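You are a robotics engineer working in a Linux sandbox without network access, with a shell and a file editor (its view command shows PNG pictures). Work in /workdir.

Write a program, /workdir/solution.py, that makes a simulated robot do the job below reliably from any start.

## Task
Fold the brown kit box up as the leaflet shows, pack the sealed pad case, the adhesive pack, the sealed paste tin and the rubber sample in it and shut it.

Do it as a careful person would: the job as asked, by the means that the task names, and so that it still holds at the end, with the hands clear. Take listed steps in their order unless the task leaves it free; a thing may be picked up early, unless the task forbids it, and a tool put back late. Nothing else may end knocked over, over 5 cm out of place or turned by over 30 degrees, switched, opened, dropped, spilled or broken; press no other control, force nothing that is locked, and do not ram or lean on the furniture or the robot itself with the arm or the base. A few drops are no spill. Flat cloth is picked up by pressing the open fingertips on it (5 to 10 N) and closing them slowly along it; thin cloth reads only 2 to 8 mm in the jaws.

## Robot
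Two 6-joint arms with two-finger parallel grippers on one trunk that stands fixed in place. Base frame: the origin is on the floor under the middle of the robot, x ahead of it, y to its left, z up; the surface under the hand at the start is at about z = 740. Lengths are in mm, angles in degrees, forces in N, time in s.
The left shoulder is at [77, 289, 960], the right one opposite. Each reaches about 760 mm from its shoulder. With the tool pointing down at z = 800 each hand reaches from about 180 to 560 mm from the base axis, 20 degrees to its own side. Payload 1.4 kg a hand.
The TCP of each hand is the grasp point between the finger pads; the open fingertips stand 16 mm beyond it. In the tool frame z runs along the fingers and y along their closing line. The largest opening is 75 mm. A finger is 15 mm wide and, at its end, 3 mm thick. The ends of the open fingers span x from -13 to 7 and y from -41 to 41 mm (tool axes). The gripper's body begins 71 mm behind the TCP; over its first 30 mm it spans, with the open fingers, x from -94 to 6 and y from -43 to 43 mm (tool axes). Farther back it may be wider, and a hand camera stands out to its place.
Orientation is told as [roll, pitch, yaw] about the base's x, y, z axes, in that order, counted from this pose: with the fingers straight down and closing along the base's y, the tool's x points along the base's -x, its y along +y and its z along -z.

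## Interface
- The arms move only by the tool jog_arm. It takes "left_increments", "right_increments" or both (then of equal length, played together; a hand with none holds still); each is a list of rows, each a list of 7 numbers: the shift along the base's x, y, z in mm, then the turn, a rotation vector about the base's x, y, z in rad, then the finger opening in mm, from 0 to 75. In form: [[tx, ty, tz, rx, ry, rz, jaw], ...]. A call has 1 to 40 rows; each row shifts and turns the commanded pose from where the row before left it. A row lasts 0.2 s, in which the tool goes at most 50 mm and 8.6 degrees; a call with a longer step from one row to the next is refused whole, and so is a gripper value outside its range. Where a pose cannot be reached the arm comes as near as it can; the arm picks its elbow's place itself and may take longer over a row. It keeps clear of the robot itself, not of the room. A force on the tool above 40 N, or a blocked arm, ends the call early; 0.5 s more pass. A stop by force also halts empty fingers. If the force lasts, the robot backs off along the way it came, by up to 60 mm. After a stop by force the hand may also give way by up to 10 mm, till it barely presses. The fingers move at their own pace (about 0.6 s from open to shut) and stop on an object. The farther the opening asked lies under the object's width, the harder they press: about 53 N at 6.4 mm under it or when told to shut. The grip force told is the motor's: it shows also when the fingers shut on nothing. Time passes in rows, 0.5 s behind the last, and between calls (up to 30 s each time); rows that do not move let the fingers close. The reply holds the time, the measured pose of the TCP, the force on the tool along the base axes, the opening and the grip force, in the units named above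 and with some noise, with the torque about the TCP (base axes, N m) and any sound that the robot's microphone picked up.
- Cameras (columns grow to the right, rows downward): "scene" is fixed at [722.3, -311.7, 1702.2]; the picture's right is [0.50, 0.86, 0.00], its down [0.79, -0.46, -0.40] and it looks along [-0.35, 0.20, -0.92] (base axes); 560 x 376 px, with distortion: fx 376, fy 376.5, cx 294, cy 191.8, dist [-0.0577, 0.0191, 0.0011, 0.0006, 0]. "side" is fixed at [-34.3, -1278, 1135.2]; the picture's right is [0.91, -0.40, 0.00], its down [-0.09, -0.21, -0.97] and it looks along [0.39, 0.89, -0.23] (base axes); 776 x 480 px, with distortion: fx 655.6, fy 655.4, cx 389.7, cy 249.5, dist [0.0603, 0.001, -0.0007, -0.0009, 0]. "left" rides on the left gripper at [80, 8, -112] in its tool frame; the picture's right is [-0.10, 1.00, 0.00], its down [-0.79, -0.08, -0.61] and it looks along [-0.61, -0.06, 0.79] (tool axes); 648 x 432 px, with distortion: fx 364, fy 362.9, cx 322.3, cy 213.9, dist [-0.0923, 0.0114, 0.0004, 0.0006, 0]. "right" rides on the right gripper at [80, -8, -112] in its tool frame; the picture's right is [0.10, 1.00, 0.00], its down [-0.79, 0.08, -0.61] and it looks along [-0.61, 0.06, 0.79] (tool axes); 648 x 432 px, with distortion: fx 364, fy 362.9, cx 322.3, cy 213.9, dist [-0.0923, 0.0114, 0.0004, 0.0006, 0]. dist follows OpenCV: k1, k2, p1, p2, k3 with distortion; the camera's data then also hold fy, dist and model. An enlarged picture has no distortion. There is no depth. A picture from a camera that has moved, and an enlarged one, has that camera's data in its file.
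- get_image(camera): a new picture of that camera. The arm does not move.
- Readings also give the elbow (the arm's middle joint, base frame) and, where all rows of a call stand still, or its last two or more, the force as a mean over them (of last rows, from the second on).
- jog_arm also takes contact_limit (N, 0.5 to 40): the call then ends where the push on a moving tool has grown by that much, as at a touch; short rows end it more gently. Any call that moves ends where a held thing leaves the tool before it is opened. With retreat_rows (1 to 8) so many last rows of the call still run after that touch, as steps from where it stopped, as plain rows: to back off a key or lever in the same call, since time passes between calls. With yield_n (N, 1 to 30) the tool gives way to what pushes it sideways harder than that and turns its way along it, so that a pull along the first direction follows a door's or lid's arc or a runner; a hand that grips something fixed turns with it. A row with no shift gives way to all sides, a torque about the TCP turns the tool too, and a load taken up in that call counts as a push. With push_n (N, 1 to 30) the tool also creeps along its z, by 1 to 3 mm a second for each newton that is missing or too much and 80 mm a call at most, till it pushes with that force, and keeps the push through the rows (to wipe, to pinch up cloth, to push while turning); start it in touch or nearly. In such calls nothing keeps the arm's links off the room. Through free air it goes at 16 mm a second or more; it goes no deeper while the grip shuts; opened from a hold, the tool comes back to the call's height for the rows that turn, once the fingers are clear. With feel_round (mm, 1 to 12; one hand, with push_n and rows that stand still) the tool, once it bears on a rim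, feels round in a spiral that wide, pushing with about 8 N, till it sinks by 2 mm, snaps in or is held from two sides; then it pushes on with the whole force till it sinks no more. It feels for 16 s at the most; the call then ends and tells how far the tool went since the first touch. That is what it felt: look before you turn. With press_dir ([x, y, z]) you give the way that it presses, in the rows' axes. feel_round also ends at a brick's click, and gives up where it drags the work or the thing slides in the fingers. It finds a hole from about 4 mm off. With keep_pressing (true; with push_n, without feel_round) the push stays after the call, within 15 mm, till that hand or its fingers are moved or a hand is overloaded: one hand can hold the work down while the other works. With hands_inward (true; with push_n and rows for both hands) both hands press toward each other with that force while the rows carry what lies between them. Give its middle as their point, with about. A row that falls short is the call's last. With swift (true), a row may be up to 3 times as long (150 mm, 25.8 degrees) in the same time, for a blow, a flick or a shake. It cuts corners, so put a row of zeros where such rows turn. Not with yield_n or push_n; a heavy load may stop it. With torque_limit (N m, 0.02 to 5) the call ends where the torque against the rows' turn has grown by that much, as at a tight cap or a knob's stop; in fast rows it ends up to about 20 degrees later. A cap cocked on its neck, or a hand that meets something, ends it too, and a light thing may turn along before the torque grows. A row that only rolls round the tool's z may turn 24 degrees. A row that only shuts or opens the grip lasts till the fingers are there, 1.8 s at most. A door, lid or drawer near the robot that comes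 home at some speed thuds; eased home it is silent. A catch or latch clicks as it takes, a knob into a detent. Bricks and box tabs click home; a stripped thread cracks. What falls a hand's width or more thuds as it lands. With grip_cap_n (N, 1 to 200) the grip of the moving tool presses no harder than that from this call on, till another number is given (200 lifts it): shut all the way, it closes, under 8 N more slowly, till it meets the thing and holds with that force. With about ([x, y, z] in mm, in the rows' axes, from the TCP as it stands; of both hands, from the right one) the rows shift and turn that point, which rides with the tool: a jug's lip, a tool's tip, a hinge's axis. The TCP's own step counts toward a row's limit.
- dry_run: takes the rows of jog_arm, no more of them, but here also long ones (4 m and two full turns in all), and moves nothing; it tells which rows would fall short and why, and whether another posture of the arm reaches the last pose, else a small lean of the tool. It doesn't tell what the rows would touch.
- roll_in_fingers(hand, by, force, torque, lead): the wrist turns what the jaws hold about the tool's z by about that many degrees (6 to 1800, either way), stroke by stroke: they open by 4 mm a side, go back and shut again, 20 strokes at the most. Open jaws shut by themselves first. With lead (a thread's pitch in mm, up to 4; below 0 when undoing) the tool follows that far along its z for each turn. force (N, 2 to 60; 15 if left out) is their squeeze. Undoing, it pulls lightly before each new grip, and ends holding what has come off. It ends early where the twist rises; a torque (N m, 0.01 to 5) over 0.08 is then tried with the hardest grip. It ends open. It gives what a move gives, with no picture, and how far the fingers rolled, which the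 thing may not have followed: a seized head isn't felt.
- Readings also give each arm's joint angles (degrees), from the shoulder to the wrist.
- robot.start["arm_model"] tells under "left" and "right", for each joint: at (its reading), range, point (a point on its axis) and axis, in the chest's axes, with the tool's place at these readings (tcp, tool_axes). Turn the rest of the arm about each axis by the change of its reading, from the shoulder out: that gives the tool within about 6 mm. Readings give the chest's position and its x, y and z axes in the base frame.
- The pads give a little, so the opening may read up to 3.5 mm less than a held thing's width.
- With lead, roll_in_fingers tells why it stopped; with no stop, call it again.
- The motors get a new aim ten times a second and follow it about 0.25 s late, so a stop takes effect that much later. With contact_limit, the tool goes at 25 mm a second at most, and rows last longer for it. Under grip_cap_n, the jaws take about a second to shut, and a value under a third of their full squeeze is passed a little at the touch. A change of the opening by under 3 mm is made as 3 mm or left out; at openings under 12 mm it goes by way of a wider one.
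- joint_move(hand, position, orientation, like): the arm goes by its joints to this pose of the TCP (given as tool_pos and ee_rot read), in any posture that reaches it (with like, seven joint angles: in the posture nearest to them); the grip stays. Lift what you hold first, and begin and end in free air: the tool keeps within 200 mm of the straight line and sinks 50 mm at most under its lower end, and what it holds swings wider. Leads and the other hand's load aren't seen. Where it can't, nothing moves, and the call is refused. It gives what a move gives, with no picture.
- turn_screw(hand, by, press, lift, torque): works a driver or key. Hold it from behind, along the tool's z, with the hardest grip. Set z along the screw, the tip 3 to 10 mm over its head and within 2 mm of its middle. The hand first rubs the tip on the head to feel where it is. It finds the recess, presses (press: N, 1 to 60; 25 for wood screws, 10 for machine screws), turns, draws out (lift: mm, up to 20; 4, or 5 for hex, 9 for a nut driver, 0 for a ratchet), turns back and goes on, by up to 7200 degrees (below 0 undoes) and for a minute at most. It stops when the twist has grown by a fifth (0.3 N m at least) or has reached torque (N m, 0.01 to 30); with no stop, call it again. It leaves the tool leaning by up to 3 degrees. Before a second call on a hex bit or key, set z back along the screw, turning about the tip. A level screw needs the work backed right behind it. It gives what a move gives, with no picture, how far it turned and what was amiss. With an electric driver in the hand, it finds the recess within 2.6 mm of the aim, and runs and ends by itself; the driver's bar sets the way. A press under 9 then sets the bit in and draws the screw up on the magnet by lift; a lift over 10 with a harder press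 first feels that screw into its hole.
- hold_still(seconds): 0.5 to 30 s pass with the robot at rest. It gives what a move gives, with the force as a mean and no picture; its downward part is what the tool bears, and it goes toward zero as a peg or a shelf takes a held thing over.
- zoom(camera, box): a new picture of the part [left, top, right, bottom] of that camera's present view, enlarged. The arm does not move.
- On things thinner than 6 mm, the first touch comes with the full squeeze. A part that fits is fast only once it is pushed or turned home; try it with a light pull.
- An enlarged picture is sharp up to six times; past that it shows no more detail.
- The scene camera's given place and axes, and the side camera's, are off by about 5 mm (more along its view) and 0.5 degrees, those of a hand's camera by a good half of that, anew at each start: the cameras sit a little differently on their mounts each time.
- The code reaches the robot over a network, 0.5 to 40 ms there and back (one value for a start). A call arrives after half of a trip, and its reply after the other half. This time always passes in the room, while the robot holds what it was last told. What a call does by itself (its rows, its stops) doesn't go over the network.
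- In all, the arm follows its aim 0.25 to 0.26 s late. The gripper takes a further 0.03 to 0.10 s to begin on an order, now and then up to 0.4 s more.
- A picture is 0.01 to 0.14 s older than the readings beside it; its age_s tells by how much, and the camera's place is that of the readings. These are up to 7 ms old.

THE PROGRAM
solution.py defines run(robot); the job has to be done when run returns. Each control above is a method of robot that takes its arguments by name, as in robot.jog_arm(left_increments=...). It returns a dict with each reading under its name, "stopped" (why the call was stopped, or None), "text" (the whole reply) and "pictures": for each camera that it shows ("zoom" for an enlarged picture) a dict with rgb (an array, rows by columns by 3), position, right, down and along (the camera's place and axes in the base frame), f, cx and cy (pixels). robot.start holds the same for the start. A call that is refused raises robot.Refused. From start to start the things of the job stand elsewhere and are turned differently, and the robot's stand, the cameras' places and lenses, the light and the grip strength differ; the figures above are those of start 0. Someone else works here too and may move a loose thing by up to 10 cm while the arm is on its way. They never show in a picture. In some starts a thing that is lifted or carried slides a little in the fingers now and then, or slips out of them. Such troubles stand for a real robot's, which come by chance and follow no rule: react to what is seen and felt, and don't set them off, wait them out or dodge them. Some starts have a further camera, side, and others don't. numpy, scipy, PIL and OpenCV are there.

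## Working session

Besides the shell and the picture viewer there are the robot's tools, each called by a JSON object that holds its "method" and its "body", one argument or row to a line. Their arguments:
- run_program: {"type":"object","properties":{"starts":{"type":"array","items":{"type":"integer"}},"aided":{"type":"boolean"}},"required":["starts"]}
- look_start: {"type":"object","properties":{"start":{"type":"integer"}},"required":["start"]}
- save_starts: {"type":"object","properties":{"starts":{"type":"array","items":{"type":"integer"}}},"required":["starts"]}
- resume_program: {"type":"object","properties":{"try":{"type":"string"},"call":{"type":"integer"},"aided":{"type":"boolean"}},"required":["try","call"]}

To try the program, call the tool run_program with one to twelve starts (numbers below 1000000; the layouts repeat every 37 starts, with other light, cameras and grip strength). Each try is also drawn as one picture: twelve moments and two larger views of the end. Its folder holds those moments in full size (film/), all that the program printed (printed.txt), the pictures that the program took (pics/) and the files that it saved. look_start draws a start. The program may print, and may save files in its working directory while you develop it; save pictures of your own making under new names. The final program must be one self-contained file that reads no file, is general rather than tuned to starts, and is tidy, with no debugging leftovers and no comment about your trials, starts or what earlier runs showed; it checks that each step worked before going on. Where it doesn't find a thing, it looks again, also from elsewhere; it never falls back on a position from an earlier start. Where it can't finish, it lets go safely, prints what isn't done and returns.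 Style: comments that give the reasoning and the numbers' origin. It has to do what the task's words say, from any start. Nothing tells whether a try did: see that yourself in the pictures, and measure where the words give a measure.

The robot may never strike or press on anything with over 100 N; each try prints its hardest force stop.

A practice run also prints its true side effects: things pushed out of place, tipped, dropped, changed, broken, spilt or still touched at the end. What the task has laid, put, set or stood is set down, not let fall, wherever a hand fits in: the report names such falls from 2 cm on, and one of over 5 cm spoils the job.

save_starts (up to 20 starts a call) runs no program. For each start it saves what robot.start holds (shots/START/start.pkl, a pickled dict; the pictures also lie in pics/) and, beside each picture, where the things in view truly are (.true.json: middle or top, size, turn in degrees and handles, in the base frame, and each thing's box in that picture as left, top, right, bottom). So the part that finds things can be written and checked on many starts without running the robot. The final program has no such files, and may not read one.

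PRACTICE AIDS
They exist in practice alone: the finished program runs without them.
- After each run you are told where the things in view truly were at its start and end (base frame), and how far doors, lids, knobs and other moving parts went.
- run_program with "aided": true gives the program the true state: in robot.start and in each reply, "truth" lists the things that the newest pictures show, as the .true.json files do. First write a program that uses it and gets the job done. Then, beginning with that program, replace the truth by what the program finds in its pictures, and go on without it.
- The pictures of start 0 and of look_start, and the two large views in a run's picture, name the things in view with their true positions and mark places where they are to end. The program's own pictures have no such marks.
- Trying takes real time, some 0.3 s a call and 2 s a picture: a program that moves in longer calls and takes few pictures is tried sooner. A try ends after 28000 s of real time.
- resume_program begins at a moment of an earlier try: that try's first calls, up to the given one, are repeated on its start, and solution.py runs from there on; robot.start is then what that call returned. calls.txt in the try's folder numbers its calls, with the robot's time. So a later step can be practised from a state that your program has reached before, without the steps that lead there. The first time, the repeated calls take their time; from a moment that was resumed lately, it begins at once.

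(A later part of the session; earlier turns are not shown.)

```bash
cd /workdir; cat src/9b_lid.py src/9c_pack.py
```

```text
# ---------------------------------------------------------------- the lid, with two hands

LID = 163.    # from its crease to the flap's
LID_PARTS = 'back', 'lid', 'flap', 'near wing', 'far wing'
TILT = 28.    # lifts the lid's end above the rack


def across(box, roll, lean):
    """Tool axes with the fingers closing along v. A roll tips the hand toward the lid, a lean away from the robot."""
    return box.axes @ turn(roll * EX) @ turn(lean * EY) @ DOWN


def lid_key(box, lean, back, lid, radius, roll, force, off=0.):
    """The shut fingers push on the lid's outside. While they are steeper than the lid, its end rests on them."""
    folds = {'back': back, 'lid': lid}
    R, t = box.folded(folds).frames()['lid']
    steeper = max(100 - roll - back - lid, 0)
    off += (LID - radius) * sin(steeper) / cos(steeper) + 2.5 * abs(cos(roll + back + lid - 90))
    return Key(t + R @ [0, PANELS['lid'].pivot[1] - radius, -off], across(box, roll, lean), 0, wrench_at(force * R[:, 2]), folds)


def tilt_keys(box, lean):
    """Over the front wall, astride it, shut on it, and tipped about its foot."""
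    R, p, tipped = across(box, 0, lean), box.point(0, 83.2, 24), Box(box.pose, box.angles, TILT)
    return [Key(p + 60 * UP, R, 50), Key(p, R, 50), Key(p, R, 5, wrench_at(-4 * UP)),
            Key(tipped.point(0, 83.2, 24), across(tipped, 0, lean), 5, wrench_at(-4 * UP))]


def raise_keys(box, lean, flat):
    """Under the lifted end of the lid with the hand rolled `flat`, round till the back wall meets the ears,
    and gently back. The lid's own crease gives some 10 degrees on the way."""
    box = Box(box.pose, box.angles, TILT)
    under = lid_key(box, lean, -4, 0, 145, flat, 0, 8)
    keys = [under._replace(p=under.p - 60 * box.axes[:, 1]), under]
    keys += [lid_key(box, lean, back, 8, 145, np.interp(back, [10, 45], [flat, 58]), 1.6) for back in np.linspace(0, 88, 7)]
    return keys + [lid_key(box, lean, back, lid, 140, 58, force, off) for back, lid, force, off in
                   ((90, 15, 2.2, 0), (85, 12, 1, 0), (60, 10, .5, 0), (40, 6, 0, 0), (40, 6, 0, 25))]


def plan_raise(room, box, floor, name):
    def left_margin(lean, need):
        return room.margin('left', tilt_keys(box, lean), FRONT_PARTS, need, room.parked('right'), box)

    def right_margin(grip, need):
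        return room.margin('right', raise_keys(box, *grip), LID_PARTS, need, room.arms['left'].shape(tilt_keys(box, left)[-1]),
                           Box(box.pose, box.angles, TILT))

    left, score = best([(abs(lean + 10) / 10, lean) for lean in (0, -15, -30)], left_margin, floor)
    if left is None:
        return None, floor
    right, other = best([(abs(grip[0] + 30) / 10, grip) for grip in product((-22, -30, -38), (84, 76))], right_margin, floor)
    return right and (left, right), min(score, other)


def lift_lid(rig, left, right):
    """The left hand holds the box tipped up by its front wall while the right one raises back wall and lid."""
    room = rig.room
    if arrive(rig, 'left', tilt_keys(room.box, left)[0]):
        box = room.box
        hold, push = tilt_keys(box, left), raise_keys(box, *right)
        try:
            rig.move('left', hold[1:2])
            rig.move('left', hold[2:3], 4, rest=3)
            if not 6 < rig.arms['left'].gap < 12:
                raise Stopped('the front wall was not caught')
            rig.move('left', hold[3:], 8, rest=2)
            room.box = Box(box.pose, box.angles, TILT)
            rig.travel('right', push[0], 1)
            rig.belief.folded('back', 40, 10)
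            rig.belief.folded('lid', 8, 8)
            rig.move('right', push[1:10], 10)
            rig.wait(6)
            rig.move('right', push[10:], 14)
            room.box = room.box.folded({'back': 40, 'lid': 6})
            rig.park('right')
            rig.move('left', hold[2:3], 8)
            rig.move('left', hold[1:2], rest=2)
            rig.move('left', hold[:1])
        except Stopped as stop:
            print(stop)
            rig.escape('left')
            rig.escape('right')
        rig.belief.moved(12)
    inspect(rig, 'left', 'back', 'lid', sure=3)


def raise_lid(rig):
    for _ in range(3):
        if rig.room.box.angles['back'] > 30:
            return
        lift_lid(rig, *make_room(rig, plan_raise, 'lid'))
    raise Trouble('the lid does not stay up')


def stop_keys(box, lean):
    """The shut fingers stand against the front wall, high up, so that the box can neither slide nor tip."""
    R, p = across(box, -42, lean), box.point(0, 90, 38)
    return [Key(p - 50 * R[:, 2], R, 0), Key(p, R, 0)]


def shut_keys(box, lean):
    """The front fingertip stands the lid up, slides down it, and carries it over until the wings are in.
    The other one then comes down on the back wall, and the two hold the corner between them."""
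    def key(back, lid, radius, force, gap=0., off=0.):
        one = lid_key(box, lean, back, lid, radius, 40, force, off)
        gap = (box.local(one.p)[1] + 88) / cos(40) if gap is None else gap
        return one._replace(p=one.p - gap / 2 * one.R[:, 1], jaw=gap, wrench=wrench_at(one.wrench[:3], gap / 2 * one.R[:, 1]))

    back, lid = box.angles['back'], box.angles['lid']
    if back + lid < 100:
        keys = [key(back, lid, 135, 0, off=30), key(back, lid, 135, 0), key(max(80, back), lid + 8, 135, 1), key(88, lid + 10, 55, 1.5)]
    else:
        keys = [key(back, lid, 55, 0, off=30), key(back, lid, 55, 0)]
    return keys + [key(90, max(42, lid), 50, 2, 20), key(90, max(42, lid), 50, 2, 75), key(90, 62, 50, 1.8, 75), key(90, 62, 50, 1.8, None)]


def tuck_keys(box, lean, slip=0.):
    """One fingertip folds the flap past square while the other one brings the lid down, until the flap's edge
    is behind the front wall. The hand then rolls the first one out, and presses the lid home with the second.
    `slip` shifts all that toward the front wall."""
    gap, radius, start = 58, 32, box.angles['flap']

    def key(lid, flap, off=0., roll=None, press=1.):
        folds = {'back': 90, 'lid': lid, 'flap': flap}
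        frames = box.folded(folds).frames()
        (R, t), (top, corner) = frames['flap'], frames['lid']
        if roll is None:
            tip = t + R @ [0, PANELS['flap'].pivot[1] - radius, 0]
            axes = across(box, 90 - lid - np.degrees(np.arcsin((tip - corner) @ top[:, 2] / gap)), lean)
            push = min(3.5 * max(flap - start, 0), crease_moment(flap)) / radius * .85
        else:
            axes, push = across(box, roll, lean), 0
            tip = corner + top @ [0, PANELS['lid'].pivot[1] - 108, 0] + gap * axes[:, 1]
        lever = gap / 2 * axes[:, 1]
        return Key(tip - lever + off * UP + slip * box.axes[:, 1], axes, gap,
                   wrench_at(push * R[:, 2], lever) + wrench_at(press * top[:, 2], -lever), folds)

    return ([key(62, start, 40, press=0), key(62, start, 5, press=0), key(63, 70, press=0), key(65, 85, press=0), key(68, 106)]
            + [key(72, 110), key(78, 108), key(80, 98, roll=-8, press=2), key(84, 94, roll=2, press=3)]
            + [key(90, 90, off, 7, press) for off, press in ((2, 4), (5, 0), (40, 0))])


def plan_shut(room, box, floor, name):
    def left_margin(lean, need):
        return min(room.margin('left', keys(box, lean), FRONT_PARTS + LID_PARTS, need, room.parked('right'), box)
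                   for keys in (tuck_keys, stop_keys))

    def right_margin(lean, need):
        keys = shut_keys(box, lean)
        return min(room.margin('right', keys, LID_PARTS, need, room.arms['left'].shape(stop_keys(box, left)[-1]), box) + 4,
                   room.margin('right', keys[-1:], LID_PARTS, need, room.arms['left'].shape(tuck_keys(box, left)[5]), box))

    leans = [(abs(lean + 10) / 10, lean) for lean in (0, -15, -28)]
    left, score = best(leans, left_margin, floor)
    if left is None:
        return None, floor
    right, other = best(leans, right_margin, floor)
    return (None if right is None else (left, right)), min(score, other)


def tuck_lid(rig, left, right):
    """The box weighs next to nothing, so each hand in turn takes up the other one's push."""
    room = rig.room
    if arrive(rig, 'left', stop_keys(room.box, left)[0]):
        stop, push = stop_keys(room.box, left), shut_keys(room.box, right)
        try:
            rig.move('left', stop[1:], 6, rest=1)
            rig.travel('right', push[0], 1)
            rig.belief.folded('back', 89, 2)
            rig.belief.folded('lid', 60, 10)
            rig.belief.moved(4)
            rig.move('right', push[1:], 8, rest=2, brace=.8)
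            rig.move('left', stop[:1])
            rig.believe()
            rig.travel('left', tuck_keys(room.box, left)[0], 1)
            rig.look('left')
            if room.box.angles['lid'] < 50:
                raise Stopped('the wings catch on the side walls')
            box = room.box
            tuck = tuck_keys(box, left)
            rig.move('left', tuck[1:2], rest=1)
            rig.move('left', tuck[2:5], 6, rest=2, brace=.6)
            rig.belief.folded('flap', 106, 8)
            rig.belief.folded('lid', 68, 3)
            rig.belief.moved(3)
            rig.look('left')
            slip = np.clip(room.box.angles['flap'] - 104, -16, 16) * .4    # a degree is 0.56 mm at the fingertip
            tuck = tuck_keys(box, left, slip)
            rig.move('left', tuck[5:10], 6, rest=5, brace=.6)
            rig.move('left', tuck[10:])
            rig.move('right', [Key(push[-1].p - 70 * push[-1].R[:, 2], push[-1].R, push[-1].jaw)])
        except Stopped as trouble:
            print(trouble)
            rig.escape('left')
            rig.escape('right')
        for name, angle, spread in (('back', 87, 4), ('lid', 88, 14), ('flap', 75, 20)):
            rig.belief.folded(name, angle, spread)
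        rig.belief.moved(10)
        rig.believe()
    rig.park('left')
    inspect(rig, 'right', 'back', 'lid')


def shut_lid(rig):
    """With its flap anywhere but inside, the lid springs up by 15 degrees or more."""
    for _ in range(5):
        tuck_lid(rig, *make_room(rig, plan_shut, 'lid'))
        if rig.room.box.angles['back'] > 82 and rig.room.box.angles['back'] + rig.room.box.angles['lid'] > 174:
            return
    raise Trouble('the lid does not stay shut')


# ---------------------------------------------------------------- packing

FLOOR = TABLE + CARD
# Wings, flap and back ears come down along the walls; this much of the floor (least and most u, v) stays free.
FREE = np.array([[-84, -81], [84, 72]])
CELLS = (40, -40), (-40, -40), (40, 29), (-40, 29)    # the hardest to reach first
SQUEEZE = 10.    # holds many times a thing's weight, and spares a light carton
CARRY = 72.    # clears the walls, which are 56 mm high
TILTS = 15, 25, 5, 35, -10, 42, -22, 48


def room_inside(box, thing):
    rim = box.local(thing.rim())[:, :2]
    return min((rim - FREE[0]).min(), (FREE[1] - rim).min())


def azimuth_of(hand, point):
    return atan(*(point - shoulder(hand))[1::-1])


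def round_thing(thing, azimuth, tilt, jaw, up=0.):
    """The fingertips low on either side of a thing. The hand tilts only about the fingers' closing line."""
    R = tool(azimuth, tilt, azimuth)
    height = thing.middle[2] - thing.size[2] / 2 + 4 + 6 * abs(sin(tilt)) + up
    return Key((thing.middle + 5 * R[:, 2]) * [1, 1, 0] + height * UP, R, jaw)


def pick_keys(thing, azimuth, tilt, width):
    wide = min(75, width + 26)
    over = round_thing(thing, azimuth, tilt, 75, 20)
    return [over._replace(p=over.p - 60 * over.R[:, 2])] + [round_thing(thing, azimuth, tilt, jaw, up) for jaw, up in
                                                            ((wide, 26), (wide, 0), (width, 0), (width, CARRY))]


def put_keys(thing, azimuth, tilt, width):
    keys = [round_thing(thing, azimuth, tilt, jaw, up) for jaw, up in ((width, CARRY), (width, 10), (width, -1), (width + 10, 0), (width + 10, CARRY))]
    keys[2] = keys[2]._replace(wrench=wrench_at(-2 * UP))
    return keys


def ways_round(hand, thing):
    """(cost, azimuth of the hand, the thing's turn in it, its width between the fingers). The shutting
    fingers turn a square thing that they meet a little askew."""
    ahead, (length, width, _) = azimuth_of(hand, thing.middle), thing.size
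    if KINDS[thing.name].round:
        return [(abs(spin) / 45, ahead + spin, 0, width) for spin in (0, 30, -30, 60, -60, 90, -90, 110, -110)]
    ways = [(thing.pose[2] - twist + skew, twist, length if twist % 180 else width, skew)
            for twist in (0, 90, 180, 270) for skew in (0, 12, -12, 24, -24)]
    return [(abs(wrap(azimuth - ahead)) / 45 + abs(skew) / 4 + 2 * (across > 50), azimuth, twist, across) for azimuth, twist, across, skew in ways
            if abs(wrap(azimuth - ahead)) < 115 and across + abs(skew) / 3 < 65]


def plan_put(room, box, hand, name, tilt, twist, width, spots):
    """The best of these (cost, x, y, height) for setting a thing down, as (thing there, azimuth)."""
    def margin_of(put, need):
        thing = put[0]
        margin = min([other.distance(thing.rim()).min() - 3 for other in room.things.values()] + [np.inf])
        if thing.middle[2] - thing.size[2] / 2 > TABLE + 1:
            margin = min(margin, room_inside(box, thing) - 3)
        return margin if margin < need else min(margin, room.margin(hand, put_keys(*put, tilt, width), (), need, room.parked(OTHER[hand]), box))

    options = []
    for cost, *place, foot in spots:
        ahead = azimuth_of(hand, np.array([*place, foot]))
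        for azimuth in box.pose[2] + np.arange(0, 360, 22.5):
            spin = abs(wrap(azimuth - ahead))
            if spin < (115 if foot > TABLE else 25):
                options.append((cost + spin / 60, (Thing(name, [*place, azimuth + twist], foot), azimuth)))
    return best(options, margin_of)


def free_cells(room, box):
    cells = [box.point(*cell, CARD) for cell in CELLS]
    return [(2 * i, *cell) for i, cell in enumerate(cells) if all(norm((thing.middle - cell)[:2]) > 38 for thing in room.things.values())]


def free_spots(room, box):
    """Places on the bench, near the left arm and clear of everything, at which to take a thing anew."""
    spots = [np.array([x, y, TABLE]) for x in np.arange(room.bench.edge + 50, room.bench.back - 50, 40) for y in box.pose[1] + np.arange(170, 500, 40)]
    return [(abs(norm((spot - shoulder('left'))[:2]) - 440) / 30, *spot) for spot in spots
            if all(thing.distance(spot) > 60 for thing in room.things.values())]


def plan_carry(room, thing, spots):
    """The best (hand, tilt, width, azimuth at the thing, thing at its goal, azimuth there)."""
    def margin_of(way, need):
        hand, tilt, azimuth, twist, width = way
        pick = pick_keys(thing, azimuth, tilt, width)
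        margin = room.margin(hand, pick, (), need, room.parked(OTHER[hand]))
        if margin < need:
            return margin
        if (hand, tilt, twist) not in puts:
            puts[hand, tilt, twist] = plan_put(room, room.box, hand, thing.name, tilt, twist, width, spots)
        put, score = puts[hand, tilt, twist]
        if put is None:
            return -np.inf
        return min(margin, 8 + score / 2 - 4, room.margin(hand, [pick[-1], put_keys(*put, tilt, width)[0]], (), need, room.parked(OTHER[hand])))

    puts = {}
    way = best([(cost + abs(tilt - 15) / 12 + 2 * (hand == 'right'), (hand, tilt, *grip))
                for hand in HANDS for tilt in TILTS for cost, *grip in ways_round(hand, thing)], margin_of)[0]
    if way is not None:
        hand, tilt, azimuth, twist, width = way
        return hand, tilt, width, azimuth, *puts[hand, tilt, twist][0]
    return None


def plan_cells(room, box, floor, name):
    """Whether the left hand gets at every free cell."""
    def score_of(cell):
        return max(plan_put(room, box, 'left', 'paste tin', tilt, 0, 46, [(0, *cell[1:])])[1] - abs(tilt - 15) / 12 for tilt in (15, 30))

    score = 8.
    for cell in free_cells(room, box):
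        score = min(score, score_of(cell))
        if score <= floor:
            return None, floor
    return True, score


def view_of(rig, thing):
    """A hand and a pose from which its camera sees the whole thing, over the walls if it is in the box."""
    room, box, views = rig.room, rig.room.box, []
    rim = np.r_[thing.rim(1), thing.rim(-.5)]
    for hand in HANDS:
        arm, (place, axes) = rig.arms[hand], MOUNT[hand]
        for dx, dy, z, spin, tilt, side in rig.belief.random.uniform([-200, -150, 70, -110, 0, 0], [100, 150, 240, 110, 40, 360], (700, 6)):
            p = thing.middle + [dx, dy, z]
            key = Key(p, tool(azimuth_of(hand, p) + spin, tilt, side), 75)
            eye = key.p + key.R @ place
            if in_sight((np.r_[rim, 1.6 * rim - .6 * thing.middle] - eye) @ key.R @ axes).all():
                at_brim = box.local(rim + (eye - rim) * ((TABLE + 56 - rim[:, 2:]) / (eye[2] - rim[:, 2:])))
                hidden = (np.abs(at_brim[:, :2] + [0, 3]) > [88, 80]).any(1).mean() * (room_inside(box, thing) > -30)
                q, slack = link_angles(hand, key.p, key.R, arm.cal)
                if slack > 15 and (q > Q_LOW + 8).all() and (q < Q_HIGH - 8).all():
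                    views.append((norm(eye - thing.middle) + 2000 * hidden + np.abs(q - arm.goal).max() + 60 * (hand == 'right'), hand, key))
    for _, hand, key in sorted(views, key=lambda view: view[0]):
        if room.margin(hand, [key], need=15, other=room.parked(OTHER[hand])) > 15:
            return hand, key
    return None, None


def locate(rig, name):
    """Looks where the thing should be, then with the scene camera, then all over the bench and the box."""
    def seen_from(hand, key):
        if key is None:
            return False
        rig.park(OTHER[hand])
        rig.travel(hand, key, 1)
        picture = rig.picture(hand)
        rig.glance(picture)
        return name in spot(rig, picture, [name])

    room = rig.room
    if name in room.things and seen_from(*view_of(rig, room.things[name])):
        return room.things[name]
    for hand in HANDS:
        rig.park(hand)
    rig.look('scene')
    if name in spot(rig, rig.picture('scene')):
        seen_from(*view_of(rig, room.things[name]))
        return room.things[name]
    places = [room.box.point(*cell, 0)[:2] for cell in CELLS]
    places += [(room.bench.edge + x, room.box.pose[1] + y) for y in (170, 320, 470) for x in (70, 220, 370)]
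    for place in places:
        if seen_from(*view_of(rig, Thing(name, [*place, 0]))):
            return room.things[name]
    raise Trouble(f'the {name} is not to be seen')


def carry(rig, thing, hand, tilt, width, azimuth, goal, goal_azimuth):
    """Takes the thing and sets it down at its goal. Returns where it should be now."""
    room, arm = rig.room, rig.arms[hand]

    def check():
        if abs(arm.gap + 1 - width) > 6:
            raise Stopped(f'the {thing.name} is not in the fingers')

    rig.park(OTHER[hand])
    room.things[thing.name] = thing
    rig.travel(hand, pick_keys(thing, azimuth, tilt, width)[0], 1)
    picture = rig.picture(hand)
    if not spot(rig, picture, [thing.name]) and room_inside(room.box, thing) < -30:
        return thing
    seen = room.things.pop(thing.name)
    twist = 0 if KINDS[thing.name].round else wrap(2 * (seen.pose[2] - thing.pose[2])) / 2
    if norm(seen.middle - thing.middle) > 15 or abs(twist) > 12:
        return seen
    pick, planned, there = pick_keys(seen, azimuth + twist, tilt, width), room.box, seen
    try:
        rig.move(hand, pick[1:2], 16, rest=1)
        rig.move(hand, pick[2:3], 8, rest=1)
        rig.settle(hand)
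        arm.jaw = 0
        rig.move(hand, [pick[3]._replace(jaw=0)], rest=6, grip_cap_n=SQUEEZE)
        check()
        rig.move(hand, [pick[4]._replace(jaw=0)])
        check()
        there = Thing(thing.name, (seen.pose + goal.pose) / 2)
        rig.move(hand, [put_keys(goal, goal_azimuth, tilt, width)[0]._replace(jaw=0)], 16, rest=1)
        check()
        rig.belief.moved(2)
        rig.glance(rig.picture(hand))
        there = goal
        if room_inside(planned, goal) > -30:
            there = Thing(thing.name, [*room.box.point(*planned.local(goal.middle))[:2], goal.pose[2]], FLOOR)
        put = put_keys(there, goal_azimuth, tilt, width)
        rig.move(hand, [put[1]._replace(jaw=0)], 8, rest=1)
        rig.settle(hand, 1.5)
        rig.move(hand, [put[2]._replace(jaw=0)], 3, rest=2)
        arm.jaw = put[3].jaw
        rig.move(hand, put[3:4], rest=3)
        rig.move(hand, put[4:], 10)
    except Stopped as stop:
        print(stop)
        set_down(rig, hand, width)
    return there


def set_down(rig, hand, width):
    """Lowers what the hand may still hold until it stands, and only then lets go."""
    arm = rig.arms[hand]
    p, R = arm.key()[:2]
    if arm.jaw == 0 and arm.gap > 10:
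        with suppress(Stopped):
            rig.move(hand, [Key(p * [1, 1, 0] + (TABLE + 8) * UP, R, 0)], 5, contact_limit=6)
    rig.escape(hand, min(75, width + 10))


def pack(rig):
    room = rig.room
    spot(rig, rig.picture('scene'), [name for name in KINDS if name not in room.things])
    make_room(rig, plan_cells, 'packing')
    for name in KINDS:
        for _ in range(7):
            thing = locate(rig, name) if name not in room.things or room_inside(room.box, room.things[name]) > -30 or _ else room.things[name]
            if room_inside(room.box, thing) > 0:
                break
            del room.things[name]
            plan = plan_carry(room, thing, free_cells(room, room.box)) or plan_carry(room, thing, free_spots(room, room.box))
            room.things[name] = carry(rig, thing, *plan) if plan else thing
            if not plan:
                raise Trouble(f'the {name} is out of reach')
        else:
            raise Trouble(f'the {name} does not get into the box')
```

```bash
cd /workdir; cat /tmp/dryA.txt /tmp/dryB.txt; ps aux | grep dry | head; wc -l src/*.py; cat b3.sh; cat dev/f1.py
```

```text
0 DONE front=90 top=90 inner=90 back=87 lid=88 flap=75 near=90 nfe=90 nbe=94 nw=88 far=90 ffe=90 fbe=94 fw=90
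   cpu 60 sim 795
2 DONE front=90 top=90 inner=90 back=87 lid=88 flap=75 near=90 nfe=90 nbe=94 nw=88 far=90 ffe=90 fbe=94 fw=85
   cpu 29 sim 782
4 STOP raise the side walls no room for the hands (near)
   cpu 3 sim 52
6 DONE front=90 top=90 inner=90 back=87 lid=88 flap=75 near=90 nfe=90 nbe=94 nw=90 far=90 ffe=90 fbe=94 fw=90
   cpu 30 sim 781
8 DONE front=90 top=90 inner=90 back=87 lid=88 flap=75 near=90 nfe=90 nbe=94 nw=90 far=90 ffe=90 fbe=94 fw=90
   cpu 31 sim 797
10 DONE front=90 top=90 inner=90 back=87 lid=88 flap=75 near=90 nfe=90 nbe=94 nw=88 far=90 ffe=90 fbe=94 fw=90
   cpu 45 sim 785
12 DONE front=90 top=90 inner=90 back=87 lid=88 flap=75 near=90 nfe=90 nbe=94 nw=90 far=90 ffe=90 fbe=94 fw=88
   cpu 42 sim 802
1 STOP raise the side walls no room for the hands (far)
   cpu 8 sim 120
3 DONE front=90 top=90 inner=90 back=87 lid=88 flap=75 near=90 nfe=90 nbe=94 nw=90 far=90 ffe=90 fbe=94 fw=90
   cpu 53 sim 789
5 DONE front=90 top=90 inner=90 back=87 lid=88 flap=75 near=90 nfe=90 nbe=94 nw=90 far=90 ffe=90 fbe=94 fw=90
   cpu 38 sim 791
7 DONE front=90 top=90 inner=90 back=87 lid=88 flap=75 near=90 nfe=90 nbe=94 nw=88 far=90 ffe=90 fbe=94 fw=90
   cpu 35 sim 756
9 DONE front=90 top=90 inner=90 back=87 lid=88 flap=75 near=90 nfe=90 nbe=94 nw=90 far=90 ffe=90 fbe=94 fw=88
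   cpu 31 sim 741
11 DONE front=90 top=90 inner=90 back=87 lid=88 flap=75 near=90 nfe=90 nbe=94 nw=88 far=90 ffe=90 fbe=94 fw=90
   cpu 41 sim 766
13 STOP pack the four things the adhesive pack is out of reach
   cpu 33 sim 631
agent    10907  0.0  0.0   4320  2644 ?        S    07:28   0:00 grep dry
   173 src/1_kin.py
   100 src/2_box.py
   165 src/3_plan.py
   279 src/4a_see.py
    95 src/4b_things.py
   263 src/5_ctl.py
    81 src/6_job.py
   332 src/7_pinch.py
    77 src/8_ears.py
   221 src/9_front.py
   212 src/9b_lid.py
   247 src/9c_pack.py
    42 src/9z_run.py
  2287 total
# b3.sh exp run:ck ...   embeds several checkpoints; the harness picks the one that matches the resumed moment
cd /workdir; cat src/[0-9]*.py dev/dbg2.py dev/$1.py > solution.py; shift
python3 - "$@" >> solution.py <<'P'
import zlib,base64,glob,sys
L=[base64.b64encode(zlib.compress(open(sorted(glob.glob('runs/%s*'%a.split(':')[0]),key=len)[0]+'/ck_%s.pkl'%a.split(':')[1],'rb').read())).decode() for a in sys.argv[1:]]
print('CK=%r'%(L or None))
P
python3 -c "import ast;ast.parse(open('solution.py').read())"

def traced(f,what):
    def g(b,*a):
        p0=tpose(b); mv=b.move; print(f.__name__,*[x.name+str(x.pose.round()) if isinstance(x,Thing) else round(x) if isinstance(x,float) else x for x in a],'n%d'%b.robot.n,b.room.box.pose.round(),end='\n    ')
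        def move(h,ks,*x,**k):
            try: mv(h,ks,*x,**k)
            finally: print(h[0]+'%.0f'%b.arms[h].gap,what(b),end=' | ')
        b.move=move
        try: return f(b,*a)
        finally: del b.move; print('=>',what(b),'d',*(tpose(b)-p0).astype(int),'t%.0f'%b.robot.t)
    return g
def LID_(b): return hs(b,'back','lid','flap')
lift_lid=traced(lift_lid,LID_); tuck_lid=traced(tuck_lid,LID_); roll_front=traced(roll_front,lambda b:hs(b,'front','top','inner'))
_carry=traced(carry,lambda b:'')
def tthing(b,n):
    t=b.robot.T.get(n) or b.robot.T.get('sealed '+n); return np.r_[t['centre'],t.get('yaw',0)].round() if t else None
def carry(b,thing,*a):
    t0=tthing(b,thing.name); r=_carry(b,thing,*a); print('    true',t0,'->',tthing(b,thing.name),'hoped',r.pose.round()); return r
_mr=make_room
def make_room(b,planner,*a,**k):
    t=time.process_time()
    try: return _mr(b,planner,*a,**k)
    except Trouble: print('   no room at',b.room.box.pose.round(),b.room.bench,{short(k):round(v) for k,v in b.room.box.angles.items() if v>3}); raise
    finally: t=time.process_time()-t; t>25 and print('   cpu',planner.__name__,round(t))
def run(robot):
    b=rig(robot); DBG['errs']=1; done=b.extra.setdefault('done',0)
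    try:
        for i,(what,step) in list(enumerate(STEPS))[done:globals().get('LAST',9)]:
            trouble=attempt(b,step)
            if trouble: ck(b,'fail'); say('STOP',what,trouble); break
            b.extra['done']=i+1; print('==',what,ang(b),b.room.box.pose.round(),tpose(b).round()); ck(b,str(i+1))
        else:
            clear_hands(b); b.picture('scene'); say('DONE',ang(b))
        zoom_at(b,'scene',b.room.box.point(0,0,30),220)
    except Exception: say(traceback.format_exc()[-900:]); ck(b,'fail')
    dump()
```

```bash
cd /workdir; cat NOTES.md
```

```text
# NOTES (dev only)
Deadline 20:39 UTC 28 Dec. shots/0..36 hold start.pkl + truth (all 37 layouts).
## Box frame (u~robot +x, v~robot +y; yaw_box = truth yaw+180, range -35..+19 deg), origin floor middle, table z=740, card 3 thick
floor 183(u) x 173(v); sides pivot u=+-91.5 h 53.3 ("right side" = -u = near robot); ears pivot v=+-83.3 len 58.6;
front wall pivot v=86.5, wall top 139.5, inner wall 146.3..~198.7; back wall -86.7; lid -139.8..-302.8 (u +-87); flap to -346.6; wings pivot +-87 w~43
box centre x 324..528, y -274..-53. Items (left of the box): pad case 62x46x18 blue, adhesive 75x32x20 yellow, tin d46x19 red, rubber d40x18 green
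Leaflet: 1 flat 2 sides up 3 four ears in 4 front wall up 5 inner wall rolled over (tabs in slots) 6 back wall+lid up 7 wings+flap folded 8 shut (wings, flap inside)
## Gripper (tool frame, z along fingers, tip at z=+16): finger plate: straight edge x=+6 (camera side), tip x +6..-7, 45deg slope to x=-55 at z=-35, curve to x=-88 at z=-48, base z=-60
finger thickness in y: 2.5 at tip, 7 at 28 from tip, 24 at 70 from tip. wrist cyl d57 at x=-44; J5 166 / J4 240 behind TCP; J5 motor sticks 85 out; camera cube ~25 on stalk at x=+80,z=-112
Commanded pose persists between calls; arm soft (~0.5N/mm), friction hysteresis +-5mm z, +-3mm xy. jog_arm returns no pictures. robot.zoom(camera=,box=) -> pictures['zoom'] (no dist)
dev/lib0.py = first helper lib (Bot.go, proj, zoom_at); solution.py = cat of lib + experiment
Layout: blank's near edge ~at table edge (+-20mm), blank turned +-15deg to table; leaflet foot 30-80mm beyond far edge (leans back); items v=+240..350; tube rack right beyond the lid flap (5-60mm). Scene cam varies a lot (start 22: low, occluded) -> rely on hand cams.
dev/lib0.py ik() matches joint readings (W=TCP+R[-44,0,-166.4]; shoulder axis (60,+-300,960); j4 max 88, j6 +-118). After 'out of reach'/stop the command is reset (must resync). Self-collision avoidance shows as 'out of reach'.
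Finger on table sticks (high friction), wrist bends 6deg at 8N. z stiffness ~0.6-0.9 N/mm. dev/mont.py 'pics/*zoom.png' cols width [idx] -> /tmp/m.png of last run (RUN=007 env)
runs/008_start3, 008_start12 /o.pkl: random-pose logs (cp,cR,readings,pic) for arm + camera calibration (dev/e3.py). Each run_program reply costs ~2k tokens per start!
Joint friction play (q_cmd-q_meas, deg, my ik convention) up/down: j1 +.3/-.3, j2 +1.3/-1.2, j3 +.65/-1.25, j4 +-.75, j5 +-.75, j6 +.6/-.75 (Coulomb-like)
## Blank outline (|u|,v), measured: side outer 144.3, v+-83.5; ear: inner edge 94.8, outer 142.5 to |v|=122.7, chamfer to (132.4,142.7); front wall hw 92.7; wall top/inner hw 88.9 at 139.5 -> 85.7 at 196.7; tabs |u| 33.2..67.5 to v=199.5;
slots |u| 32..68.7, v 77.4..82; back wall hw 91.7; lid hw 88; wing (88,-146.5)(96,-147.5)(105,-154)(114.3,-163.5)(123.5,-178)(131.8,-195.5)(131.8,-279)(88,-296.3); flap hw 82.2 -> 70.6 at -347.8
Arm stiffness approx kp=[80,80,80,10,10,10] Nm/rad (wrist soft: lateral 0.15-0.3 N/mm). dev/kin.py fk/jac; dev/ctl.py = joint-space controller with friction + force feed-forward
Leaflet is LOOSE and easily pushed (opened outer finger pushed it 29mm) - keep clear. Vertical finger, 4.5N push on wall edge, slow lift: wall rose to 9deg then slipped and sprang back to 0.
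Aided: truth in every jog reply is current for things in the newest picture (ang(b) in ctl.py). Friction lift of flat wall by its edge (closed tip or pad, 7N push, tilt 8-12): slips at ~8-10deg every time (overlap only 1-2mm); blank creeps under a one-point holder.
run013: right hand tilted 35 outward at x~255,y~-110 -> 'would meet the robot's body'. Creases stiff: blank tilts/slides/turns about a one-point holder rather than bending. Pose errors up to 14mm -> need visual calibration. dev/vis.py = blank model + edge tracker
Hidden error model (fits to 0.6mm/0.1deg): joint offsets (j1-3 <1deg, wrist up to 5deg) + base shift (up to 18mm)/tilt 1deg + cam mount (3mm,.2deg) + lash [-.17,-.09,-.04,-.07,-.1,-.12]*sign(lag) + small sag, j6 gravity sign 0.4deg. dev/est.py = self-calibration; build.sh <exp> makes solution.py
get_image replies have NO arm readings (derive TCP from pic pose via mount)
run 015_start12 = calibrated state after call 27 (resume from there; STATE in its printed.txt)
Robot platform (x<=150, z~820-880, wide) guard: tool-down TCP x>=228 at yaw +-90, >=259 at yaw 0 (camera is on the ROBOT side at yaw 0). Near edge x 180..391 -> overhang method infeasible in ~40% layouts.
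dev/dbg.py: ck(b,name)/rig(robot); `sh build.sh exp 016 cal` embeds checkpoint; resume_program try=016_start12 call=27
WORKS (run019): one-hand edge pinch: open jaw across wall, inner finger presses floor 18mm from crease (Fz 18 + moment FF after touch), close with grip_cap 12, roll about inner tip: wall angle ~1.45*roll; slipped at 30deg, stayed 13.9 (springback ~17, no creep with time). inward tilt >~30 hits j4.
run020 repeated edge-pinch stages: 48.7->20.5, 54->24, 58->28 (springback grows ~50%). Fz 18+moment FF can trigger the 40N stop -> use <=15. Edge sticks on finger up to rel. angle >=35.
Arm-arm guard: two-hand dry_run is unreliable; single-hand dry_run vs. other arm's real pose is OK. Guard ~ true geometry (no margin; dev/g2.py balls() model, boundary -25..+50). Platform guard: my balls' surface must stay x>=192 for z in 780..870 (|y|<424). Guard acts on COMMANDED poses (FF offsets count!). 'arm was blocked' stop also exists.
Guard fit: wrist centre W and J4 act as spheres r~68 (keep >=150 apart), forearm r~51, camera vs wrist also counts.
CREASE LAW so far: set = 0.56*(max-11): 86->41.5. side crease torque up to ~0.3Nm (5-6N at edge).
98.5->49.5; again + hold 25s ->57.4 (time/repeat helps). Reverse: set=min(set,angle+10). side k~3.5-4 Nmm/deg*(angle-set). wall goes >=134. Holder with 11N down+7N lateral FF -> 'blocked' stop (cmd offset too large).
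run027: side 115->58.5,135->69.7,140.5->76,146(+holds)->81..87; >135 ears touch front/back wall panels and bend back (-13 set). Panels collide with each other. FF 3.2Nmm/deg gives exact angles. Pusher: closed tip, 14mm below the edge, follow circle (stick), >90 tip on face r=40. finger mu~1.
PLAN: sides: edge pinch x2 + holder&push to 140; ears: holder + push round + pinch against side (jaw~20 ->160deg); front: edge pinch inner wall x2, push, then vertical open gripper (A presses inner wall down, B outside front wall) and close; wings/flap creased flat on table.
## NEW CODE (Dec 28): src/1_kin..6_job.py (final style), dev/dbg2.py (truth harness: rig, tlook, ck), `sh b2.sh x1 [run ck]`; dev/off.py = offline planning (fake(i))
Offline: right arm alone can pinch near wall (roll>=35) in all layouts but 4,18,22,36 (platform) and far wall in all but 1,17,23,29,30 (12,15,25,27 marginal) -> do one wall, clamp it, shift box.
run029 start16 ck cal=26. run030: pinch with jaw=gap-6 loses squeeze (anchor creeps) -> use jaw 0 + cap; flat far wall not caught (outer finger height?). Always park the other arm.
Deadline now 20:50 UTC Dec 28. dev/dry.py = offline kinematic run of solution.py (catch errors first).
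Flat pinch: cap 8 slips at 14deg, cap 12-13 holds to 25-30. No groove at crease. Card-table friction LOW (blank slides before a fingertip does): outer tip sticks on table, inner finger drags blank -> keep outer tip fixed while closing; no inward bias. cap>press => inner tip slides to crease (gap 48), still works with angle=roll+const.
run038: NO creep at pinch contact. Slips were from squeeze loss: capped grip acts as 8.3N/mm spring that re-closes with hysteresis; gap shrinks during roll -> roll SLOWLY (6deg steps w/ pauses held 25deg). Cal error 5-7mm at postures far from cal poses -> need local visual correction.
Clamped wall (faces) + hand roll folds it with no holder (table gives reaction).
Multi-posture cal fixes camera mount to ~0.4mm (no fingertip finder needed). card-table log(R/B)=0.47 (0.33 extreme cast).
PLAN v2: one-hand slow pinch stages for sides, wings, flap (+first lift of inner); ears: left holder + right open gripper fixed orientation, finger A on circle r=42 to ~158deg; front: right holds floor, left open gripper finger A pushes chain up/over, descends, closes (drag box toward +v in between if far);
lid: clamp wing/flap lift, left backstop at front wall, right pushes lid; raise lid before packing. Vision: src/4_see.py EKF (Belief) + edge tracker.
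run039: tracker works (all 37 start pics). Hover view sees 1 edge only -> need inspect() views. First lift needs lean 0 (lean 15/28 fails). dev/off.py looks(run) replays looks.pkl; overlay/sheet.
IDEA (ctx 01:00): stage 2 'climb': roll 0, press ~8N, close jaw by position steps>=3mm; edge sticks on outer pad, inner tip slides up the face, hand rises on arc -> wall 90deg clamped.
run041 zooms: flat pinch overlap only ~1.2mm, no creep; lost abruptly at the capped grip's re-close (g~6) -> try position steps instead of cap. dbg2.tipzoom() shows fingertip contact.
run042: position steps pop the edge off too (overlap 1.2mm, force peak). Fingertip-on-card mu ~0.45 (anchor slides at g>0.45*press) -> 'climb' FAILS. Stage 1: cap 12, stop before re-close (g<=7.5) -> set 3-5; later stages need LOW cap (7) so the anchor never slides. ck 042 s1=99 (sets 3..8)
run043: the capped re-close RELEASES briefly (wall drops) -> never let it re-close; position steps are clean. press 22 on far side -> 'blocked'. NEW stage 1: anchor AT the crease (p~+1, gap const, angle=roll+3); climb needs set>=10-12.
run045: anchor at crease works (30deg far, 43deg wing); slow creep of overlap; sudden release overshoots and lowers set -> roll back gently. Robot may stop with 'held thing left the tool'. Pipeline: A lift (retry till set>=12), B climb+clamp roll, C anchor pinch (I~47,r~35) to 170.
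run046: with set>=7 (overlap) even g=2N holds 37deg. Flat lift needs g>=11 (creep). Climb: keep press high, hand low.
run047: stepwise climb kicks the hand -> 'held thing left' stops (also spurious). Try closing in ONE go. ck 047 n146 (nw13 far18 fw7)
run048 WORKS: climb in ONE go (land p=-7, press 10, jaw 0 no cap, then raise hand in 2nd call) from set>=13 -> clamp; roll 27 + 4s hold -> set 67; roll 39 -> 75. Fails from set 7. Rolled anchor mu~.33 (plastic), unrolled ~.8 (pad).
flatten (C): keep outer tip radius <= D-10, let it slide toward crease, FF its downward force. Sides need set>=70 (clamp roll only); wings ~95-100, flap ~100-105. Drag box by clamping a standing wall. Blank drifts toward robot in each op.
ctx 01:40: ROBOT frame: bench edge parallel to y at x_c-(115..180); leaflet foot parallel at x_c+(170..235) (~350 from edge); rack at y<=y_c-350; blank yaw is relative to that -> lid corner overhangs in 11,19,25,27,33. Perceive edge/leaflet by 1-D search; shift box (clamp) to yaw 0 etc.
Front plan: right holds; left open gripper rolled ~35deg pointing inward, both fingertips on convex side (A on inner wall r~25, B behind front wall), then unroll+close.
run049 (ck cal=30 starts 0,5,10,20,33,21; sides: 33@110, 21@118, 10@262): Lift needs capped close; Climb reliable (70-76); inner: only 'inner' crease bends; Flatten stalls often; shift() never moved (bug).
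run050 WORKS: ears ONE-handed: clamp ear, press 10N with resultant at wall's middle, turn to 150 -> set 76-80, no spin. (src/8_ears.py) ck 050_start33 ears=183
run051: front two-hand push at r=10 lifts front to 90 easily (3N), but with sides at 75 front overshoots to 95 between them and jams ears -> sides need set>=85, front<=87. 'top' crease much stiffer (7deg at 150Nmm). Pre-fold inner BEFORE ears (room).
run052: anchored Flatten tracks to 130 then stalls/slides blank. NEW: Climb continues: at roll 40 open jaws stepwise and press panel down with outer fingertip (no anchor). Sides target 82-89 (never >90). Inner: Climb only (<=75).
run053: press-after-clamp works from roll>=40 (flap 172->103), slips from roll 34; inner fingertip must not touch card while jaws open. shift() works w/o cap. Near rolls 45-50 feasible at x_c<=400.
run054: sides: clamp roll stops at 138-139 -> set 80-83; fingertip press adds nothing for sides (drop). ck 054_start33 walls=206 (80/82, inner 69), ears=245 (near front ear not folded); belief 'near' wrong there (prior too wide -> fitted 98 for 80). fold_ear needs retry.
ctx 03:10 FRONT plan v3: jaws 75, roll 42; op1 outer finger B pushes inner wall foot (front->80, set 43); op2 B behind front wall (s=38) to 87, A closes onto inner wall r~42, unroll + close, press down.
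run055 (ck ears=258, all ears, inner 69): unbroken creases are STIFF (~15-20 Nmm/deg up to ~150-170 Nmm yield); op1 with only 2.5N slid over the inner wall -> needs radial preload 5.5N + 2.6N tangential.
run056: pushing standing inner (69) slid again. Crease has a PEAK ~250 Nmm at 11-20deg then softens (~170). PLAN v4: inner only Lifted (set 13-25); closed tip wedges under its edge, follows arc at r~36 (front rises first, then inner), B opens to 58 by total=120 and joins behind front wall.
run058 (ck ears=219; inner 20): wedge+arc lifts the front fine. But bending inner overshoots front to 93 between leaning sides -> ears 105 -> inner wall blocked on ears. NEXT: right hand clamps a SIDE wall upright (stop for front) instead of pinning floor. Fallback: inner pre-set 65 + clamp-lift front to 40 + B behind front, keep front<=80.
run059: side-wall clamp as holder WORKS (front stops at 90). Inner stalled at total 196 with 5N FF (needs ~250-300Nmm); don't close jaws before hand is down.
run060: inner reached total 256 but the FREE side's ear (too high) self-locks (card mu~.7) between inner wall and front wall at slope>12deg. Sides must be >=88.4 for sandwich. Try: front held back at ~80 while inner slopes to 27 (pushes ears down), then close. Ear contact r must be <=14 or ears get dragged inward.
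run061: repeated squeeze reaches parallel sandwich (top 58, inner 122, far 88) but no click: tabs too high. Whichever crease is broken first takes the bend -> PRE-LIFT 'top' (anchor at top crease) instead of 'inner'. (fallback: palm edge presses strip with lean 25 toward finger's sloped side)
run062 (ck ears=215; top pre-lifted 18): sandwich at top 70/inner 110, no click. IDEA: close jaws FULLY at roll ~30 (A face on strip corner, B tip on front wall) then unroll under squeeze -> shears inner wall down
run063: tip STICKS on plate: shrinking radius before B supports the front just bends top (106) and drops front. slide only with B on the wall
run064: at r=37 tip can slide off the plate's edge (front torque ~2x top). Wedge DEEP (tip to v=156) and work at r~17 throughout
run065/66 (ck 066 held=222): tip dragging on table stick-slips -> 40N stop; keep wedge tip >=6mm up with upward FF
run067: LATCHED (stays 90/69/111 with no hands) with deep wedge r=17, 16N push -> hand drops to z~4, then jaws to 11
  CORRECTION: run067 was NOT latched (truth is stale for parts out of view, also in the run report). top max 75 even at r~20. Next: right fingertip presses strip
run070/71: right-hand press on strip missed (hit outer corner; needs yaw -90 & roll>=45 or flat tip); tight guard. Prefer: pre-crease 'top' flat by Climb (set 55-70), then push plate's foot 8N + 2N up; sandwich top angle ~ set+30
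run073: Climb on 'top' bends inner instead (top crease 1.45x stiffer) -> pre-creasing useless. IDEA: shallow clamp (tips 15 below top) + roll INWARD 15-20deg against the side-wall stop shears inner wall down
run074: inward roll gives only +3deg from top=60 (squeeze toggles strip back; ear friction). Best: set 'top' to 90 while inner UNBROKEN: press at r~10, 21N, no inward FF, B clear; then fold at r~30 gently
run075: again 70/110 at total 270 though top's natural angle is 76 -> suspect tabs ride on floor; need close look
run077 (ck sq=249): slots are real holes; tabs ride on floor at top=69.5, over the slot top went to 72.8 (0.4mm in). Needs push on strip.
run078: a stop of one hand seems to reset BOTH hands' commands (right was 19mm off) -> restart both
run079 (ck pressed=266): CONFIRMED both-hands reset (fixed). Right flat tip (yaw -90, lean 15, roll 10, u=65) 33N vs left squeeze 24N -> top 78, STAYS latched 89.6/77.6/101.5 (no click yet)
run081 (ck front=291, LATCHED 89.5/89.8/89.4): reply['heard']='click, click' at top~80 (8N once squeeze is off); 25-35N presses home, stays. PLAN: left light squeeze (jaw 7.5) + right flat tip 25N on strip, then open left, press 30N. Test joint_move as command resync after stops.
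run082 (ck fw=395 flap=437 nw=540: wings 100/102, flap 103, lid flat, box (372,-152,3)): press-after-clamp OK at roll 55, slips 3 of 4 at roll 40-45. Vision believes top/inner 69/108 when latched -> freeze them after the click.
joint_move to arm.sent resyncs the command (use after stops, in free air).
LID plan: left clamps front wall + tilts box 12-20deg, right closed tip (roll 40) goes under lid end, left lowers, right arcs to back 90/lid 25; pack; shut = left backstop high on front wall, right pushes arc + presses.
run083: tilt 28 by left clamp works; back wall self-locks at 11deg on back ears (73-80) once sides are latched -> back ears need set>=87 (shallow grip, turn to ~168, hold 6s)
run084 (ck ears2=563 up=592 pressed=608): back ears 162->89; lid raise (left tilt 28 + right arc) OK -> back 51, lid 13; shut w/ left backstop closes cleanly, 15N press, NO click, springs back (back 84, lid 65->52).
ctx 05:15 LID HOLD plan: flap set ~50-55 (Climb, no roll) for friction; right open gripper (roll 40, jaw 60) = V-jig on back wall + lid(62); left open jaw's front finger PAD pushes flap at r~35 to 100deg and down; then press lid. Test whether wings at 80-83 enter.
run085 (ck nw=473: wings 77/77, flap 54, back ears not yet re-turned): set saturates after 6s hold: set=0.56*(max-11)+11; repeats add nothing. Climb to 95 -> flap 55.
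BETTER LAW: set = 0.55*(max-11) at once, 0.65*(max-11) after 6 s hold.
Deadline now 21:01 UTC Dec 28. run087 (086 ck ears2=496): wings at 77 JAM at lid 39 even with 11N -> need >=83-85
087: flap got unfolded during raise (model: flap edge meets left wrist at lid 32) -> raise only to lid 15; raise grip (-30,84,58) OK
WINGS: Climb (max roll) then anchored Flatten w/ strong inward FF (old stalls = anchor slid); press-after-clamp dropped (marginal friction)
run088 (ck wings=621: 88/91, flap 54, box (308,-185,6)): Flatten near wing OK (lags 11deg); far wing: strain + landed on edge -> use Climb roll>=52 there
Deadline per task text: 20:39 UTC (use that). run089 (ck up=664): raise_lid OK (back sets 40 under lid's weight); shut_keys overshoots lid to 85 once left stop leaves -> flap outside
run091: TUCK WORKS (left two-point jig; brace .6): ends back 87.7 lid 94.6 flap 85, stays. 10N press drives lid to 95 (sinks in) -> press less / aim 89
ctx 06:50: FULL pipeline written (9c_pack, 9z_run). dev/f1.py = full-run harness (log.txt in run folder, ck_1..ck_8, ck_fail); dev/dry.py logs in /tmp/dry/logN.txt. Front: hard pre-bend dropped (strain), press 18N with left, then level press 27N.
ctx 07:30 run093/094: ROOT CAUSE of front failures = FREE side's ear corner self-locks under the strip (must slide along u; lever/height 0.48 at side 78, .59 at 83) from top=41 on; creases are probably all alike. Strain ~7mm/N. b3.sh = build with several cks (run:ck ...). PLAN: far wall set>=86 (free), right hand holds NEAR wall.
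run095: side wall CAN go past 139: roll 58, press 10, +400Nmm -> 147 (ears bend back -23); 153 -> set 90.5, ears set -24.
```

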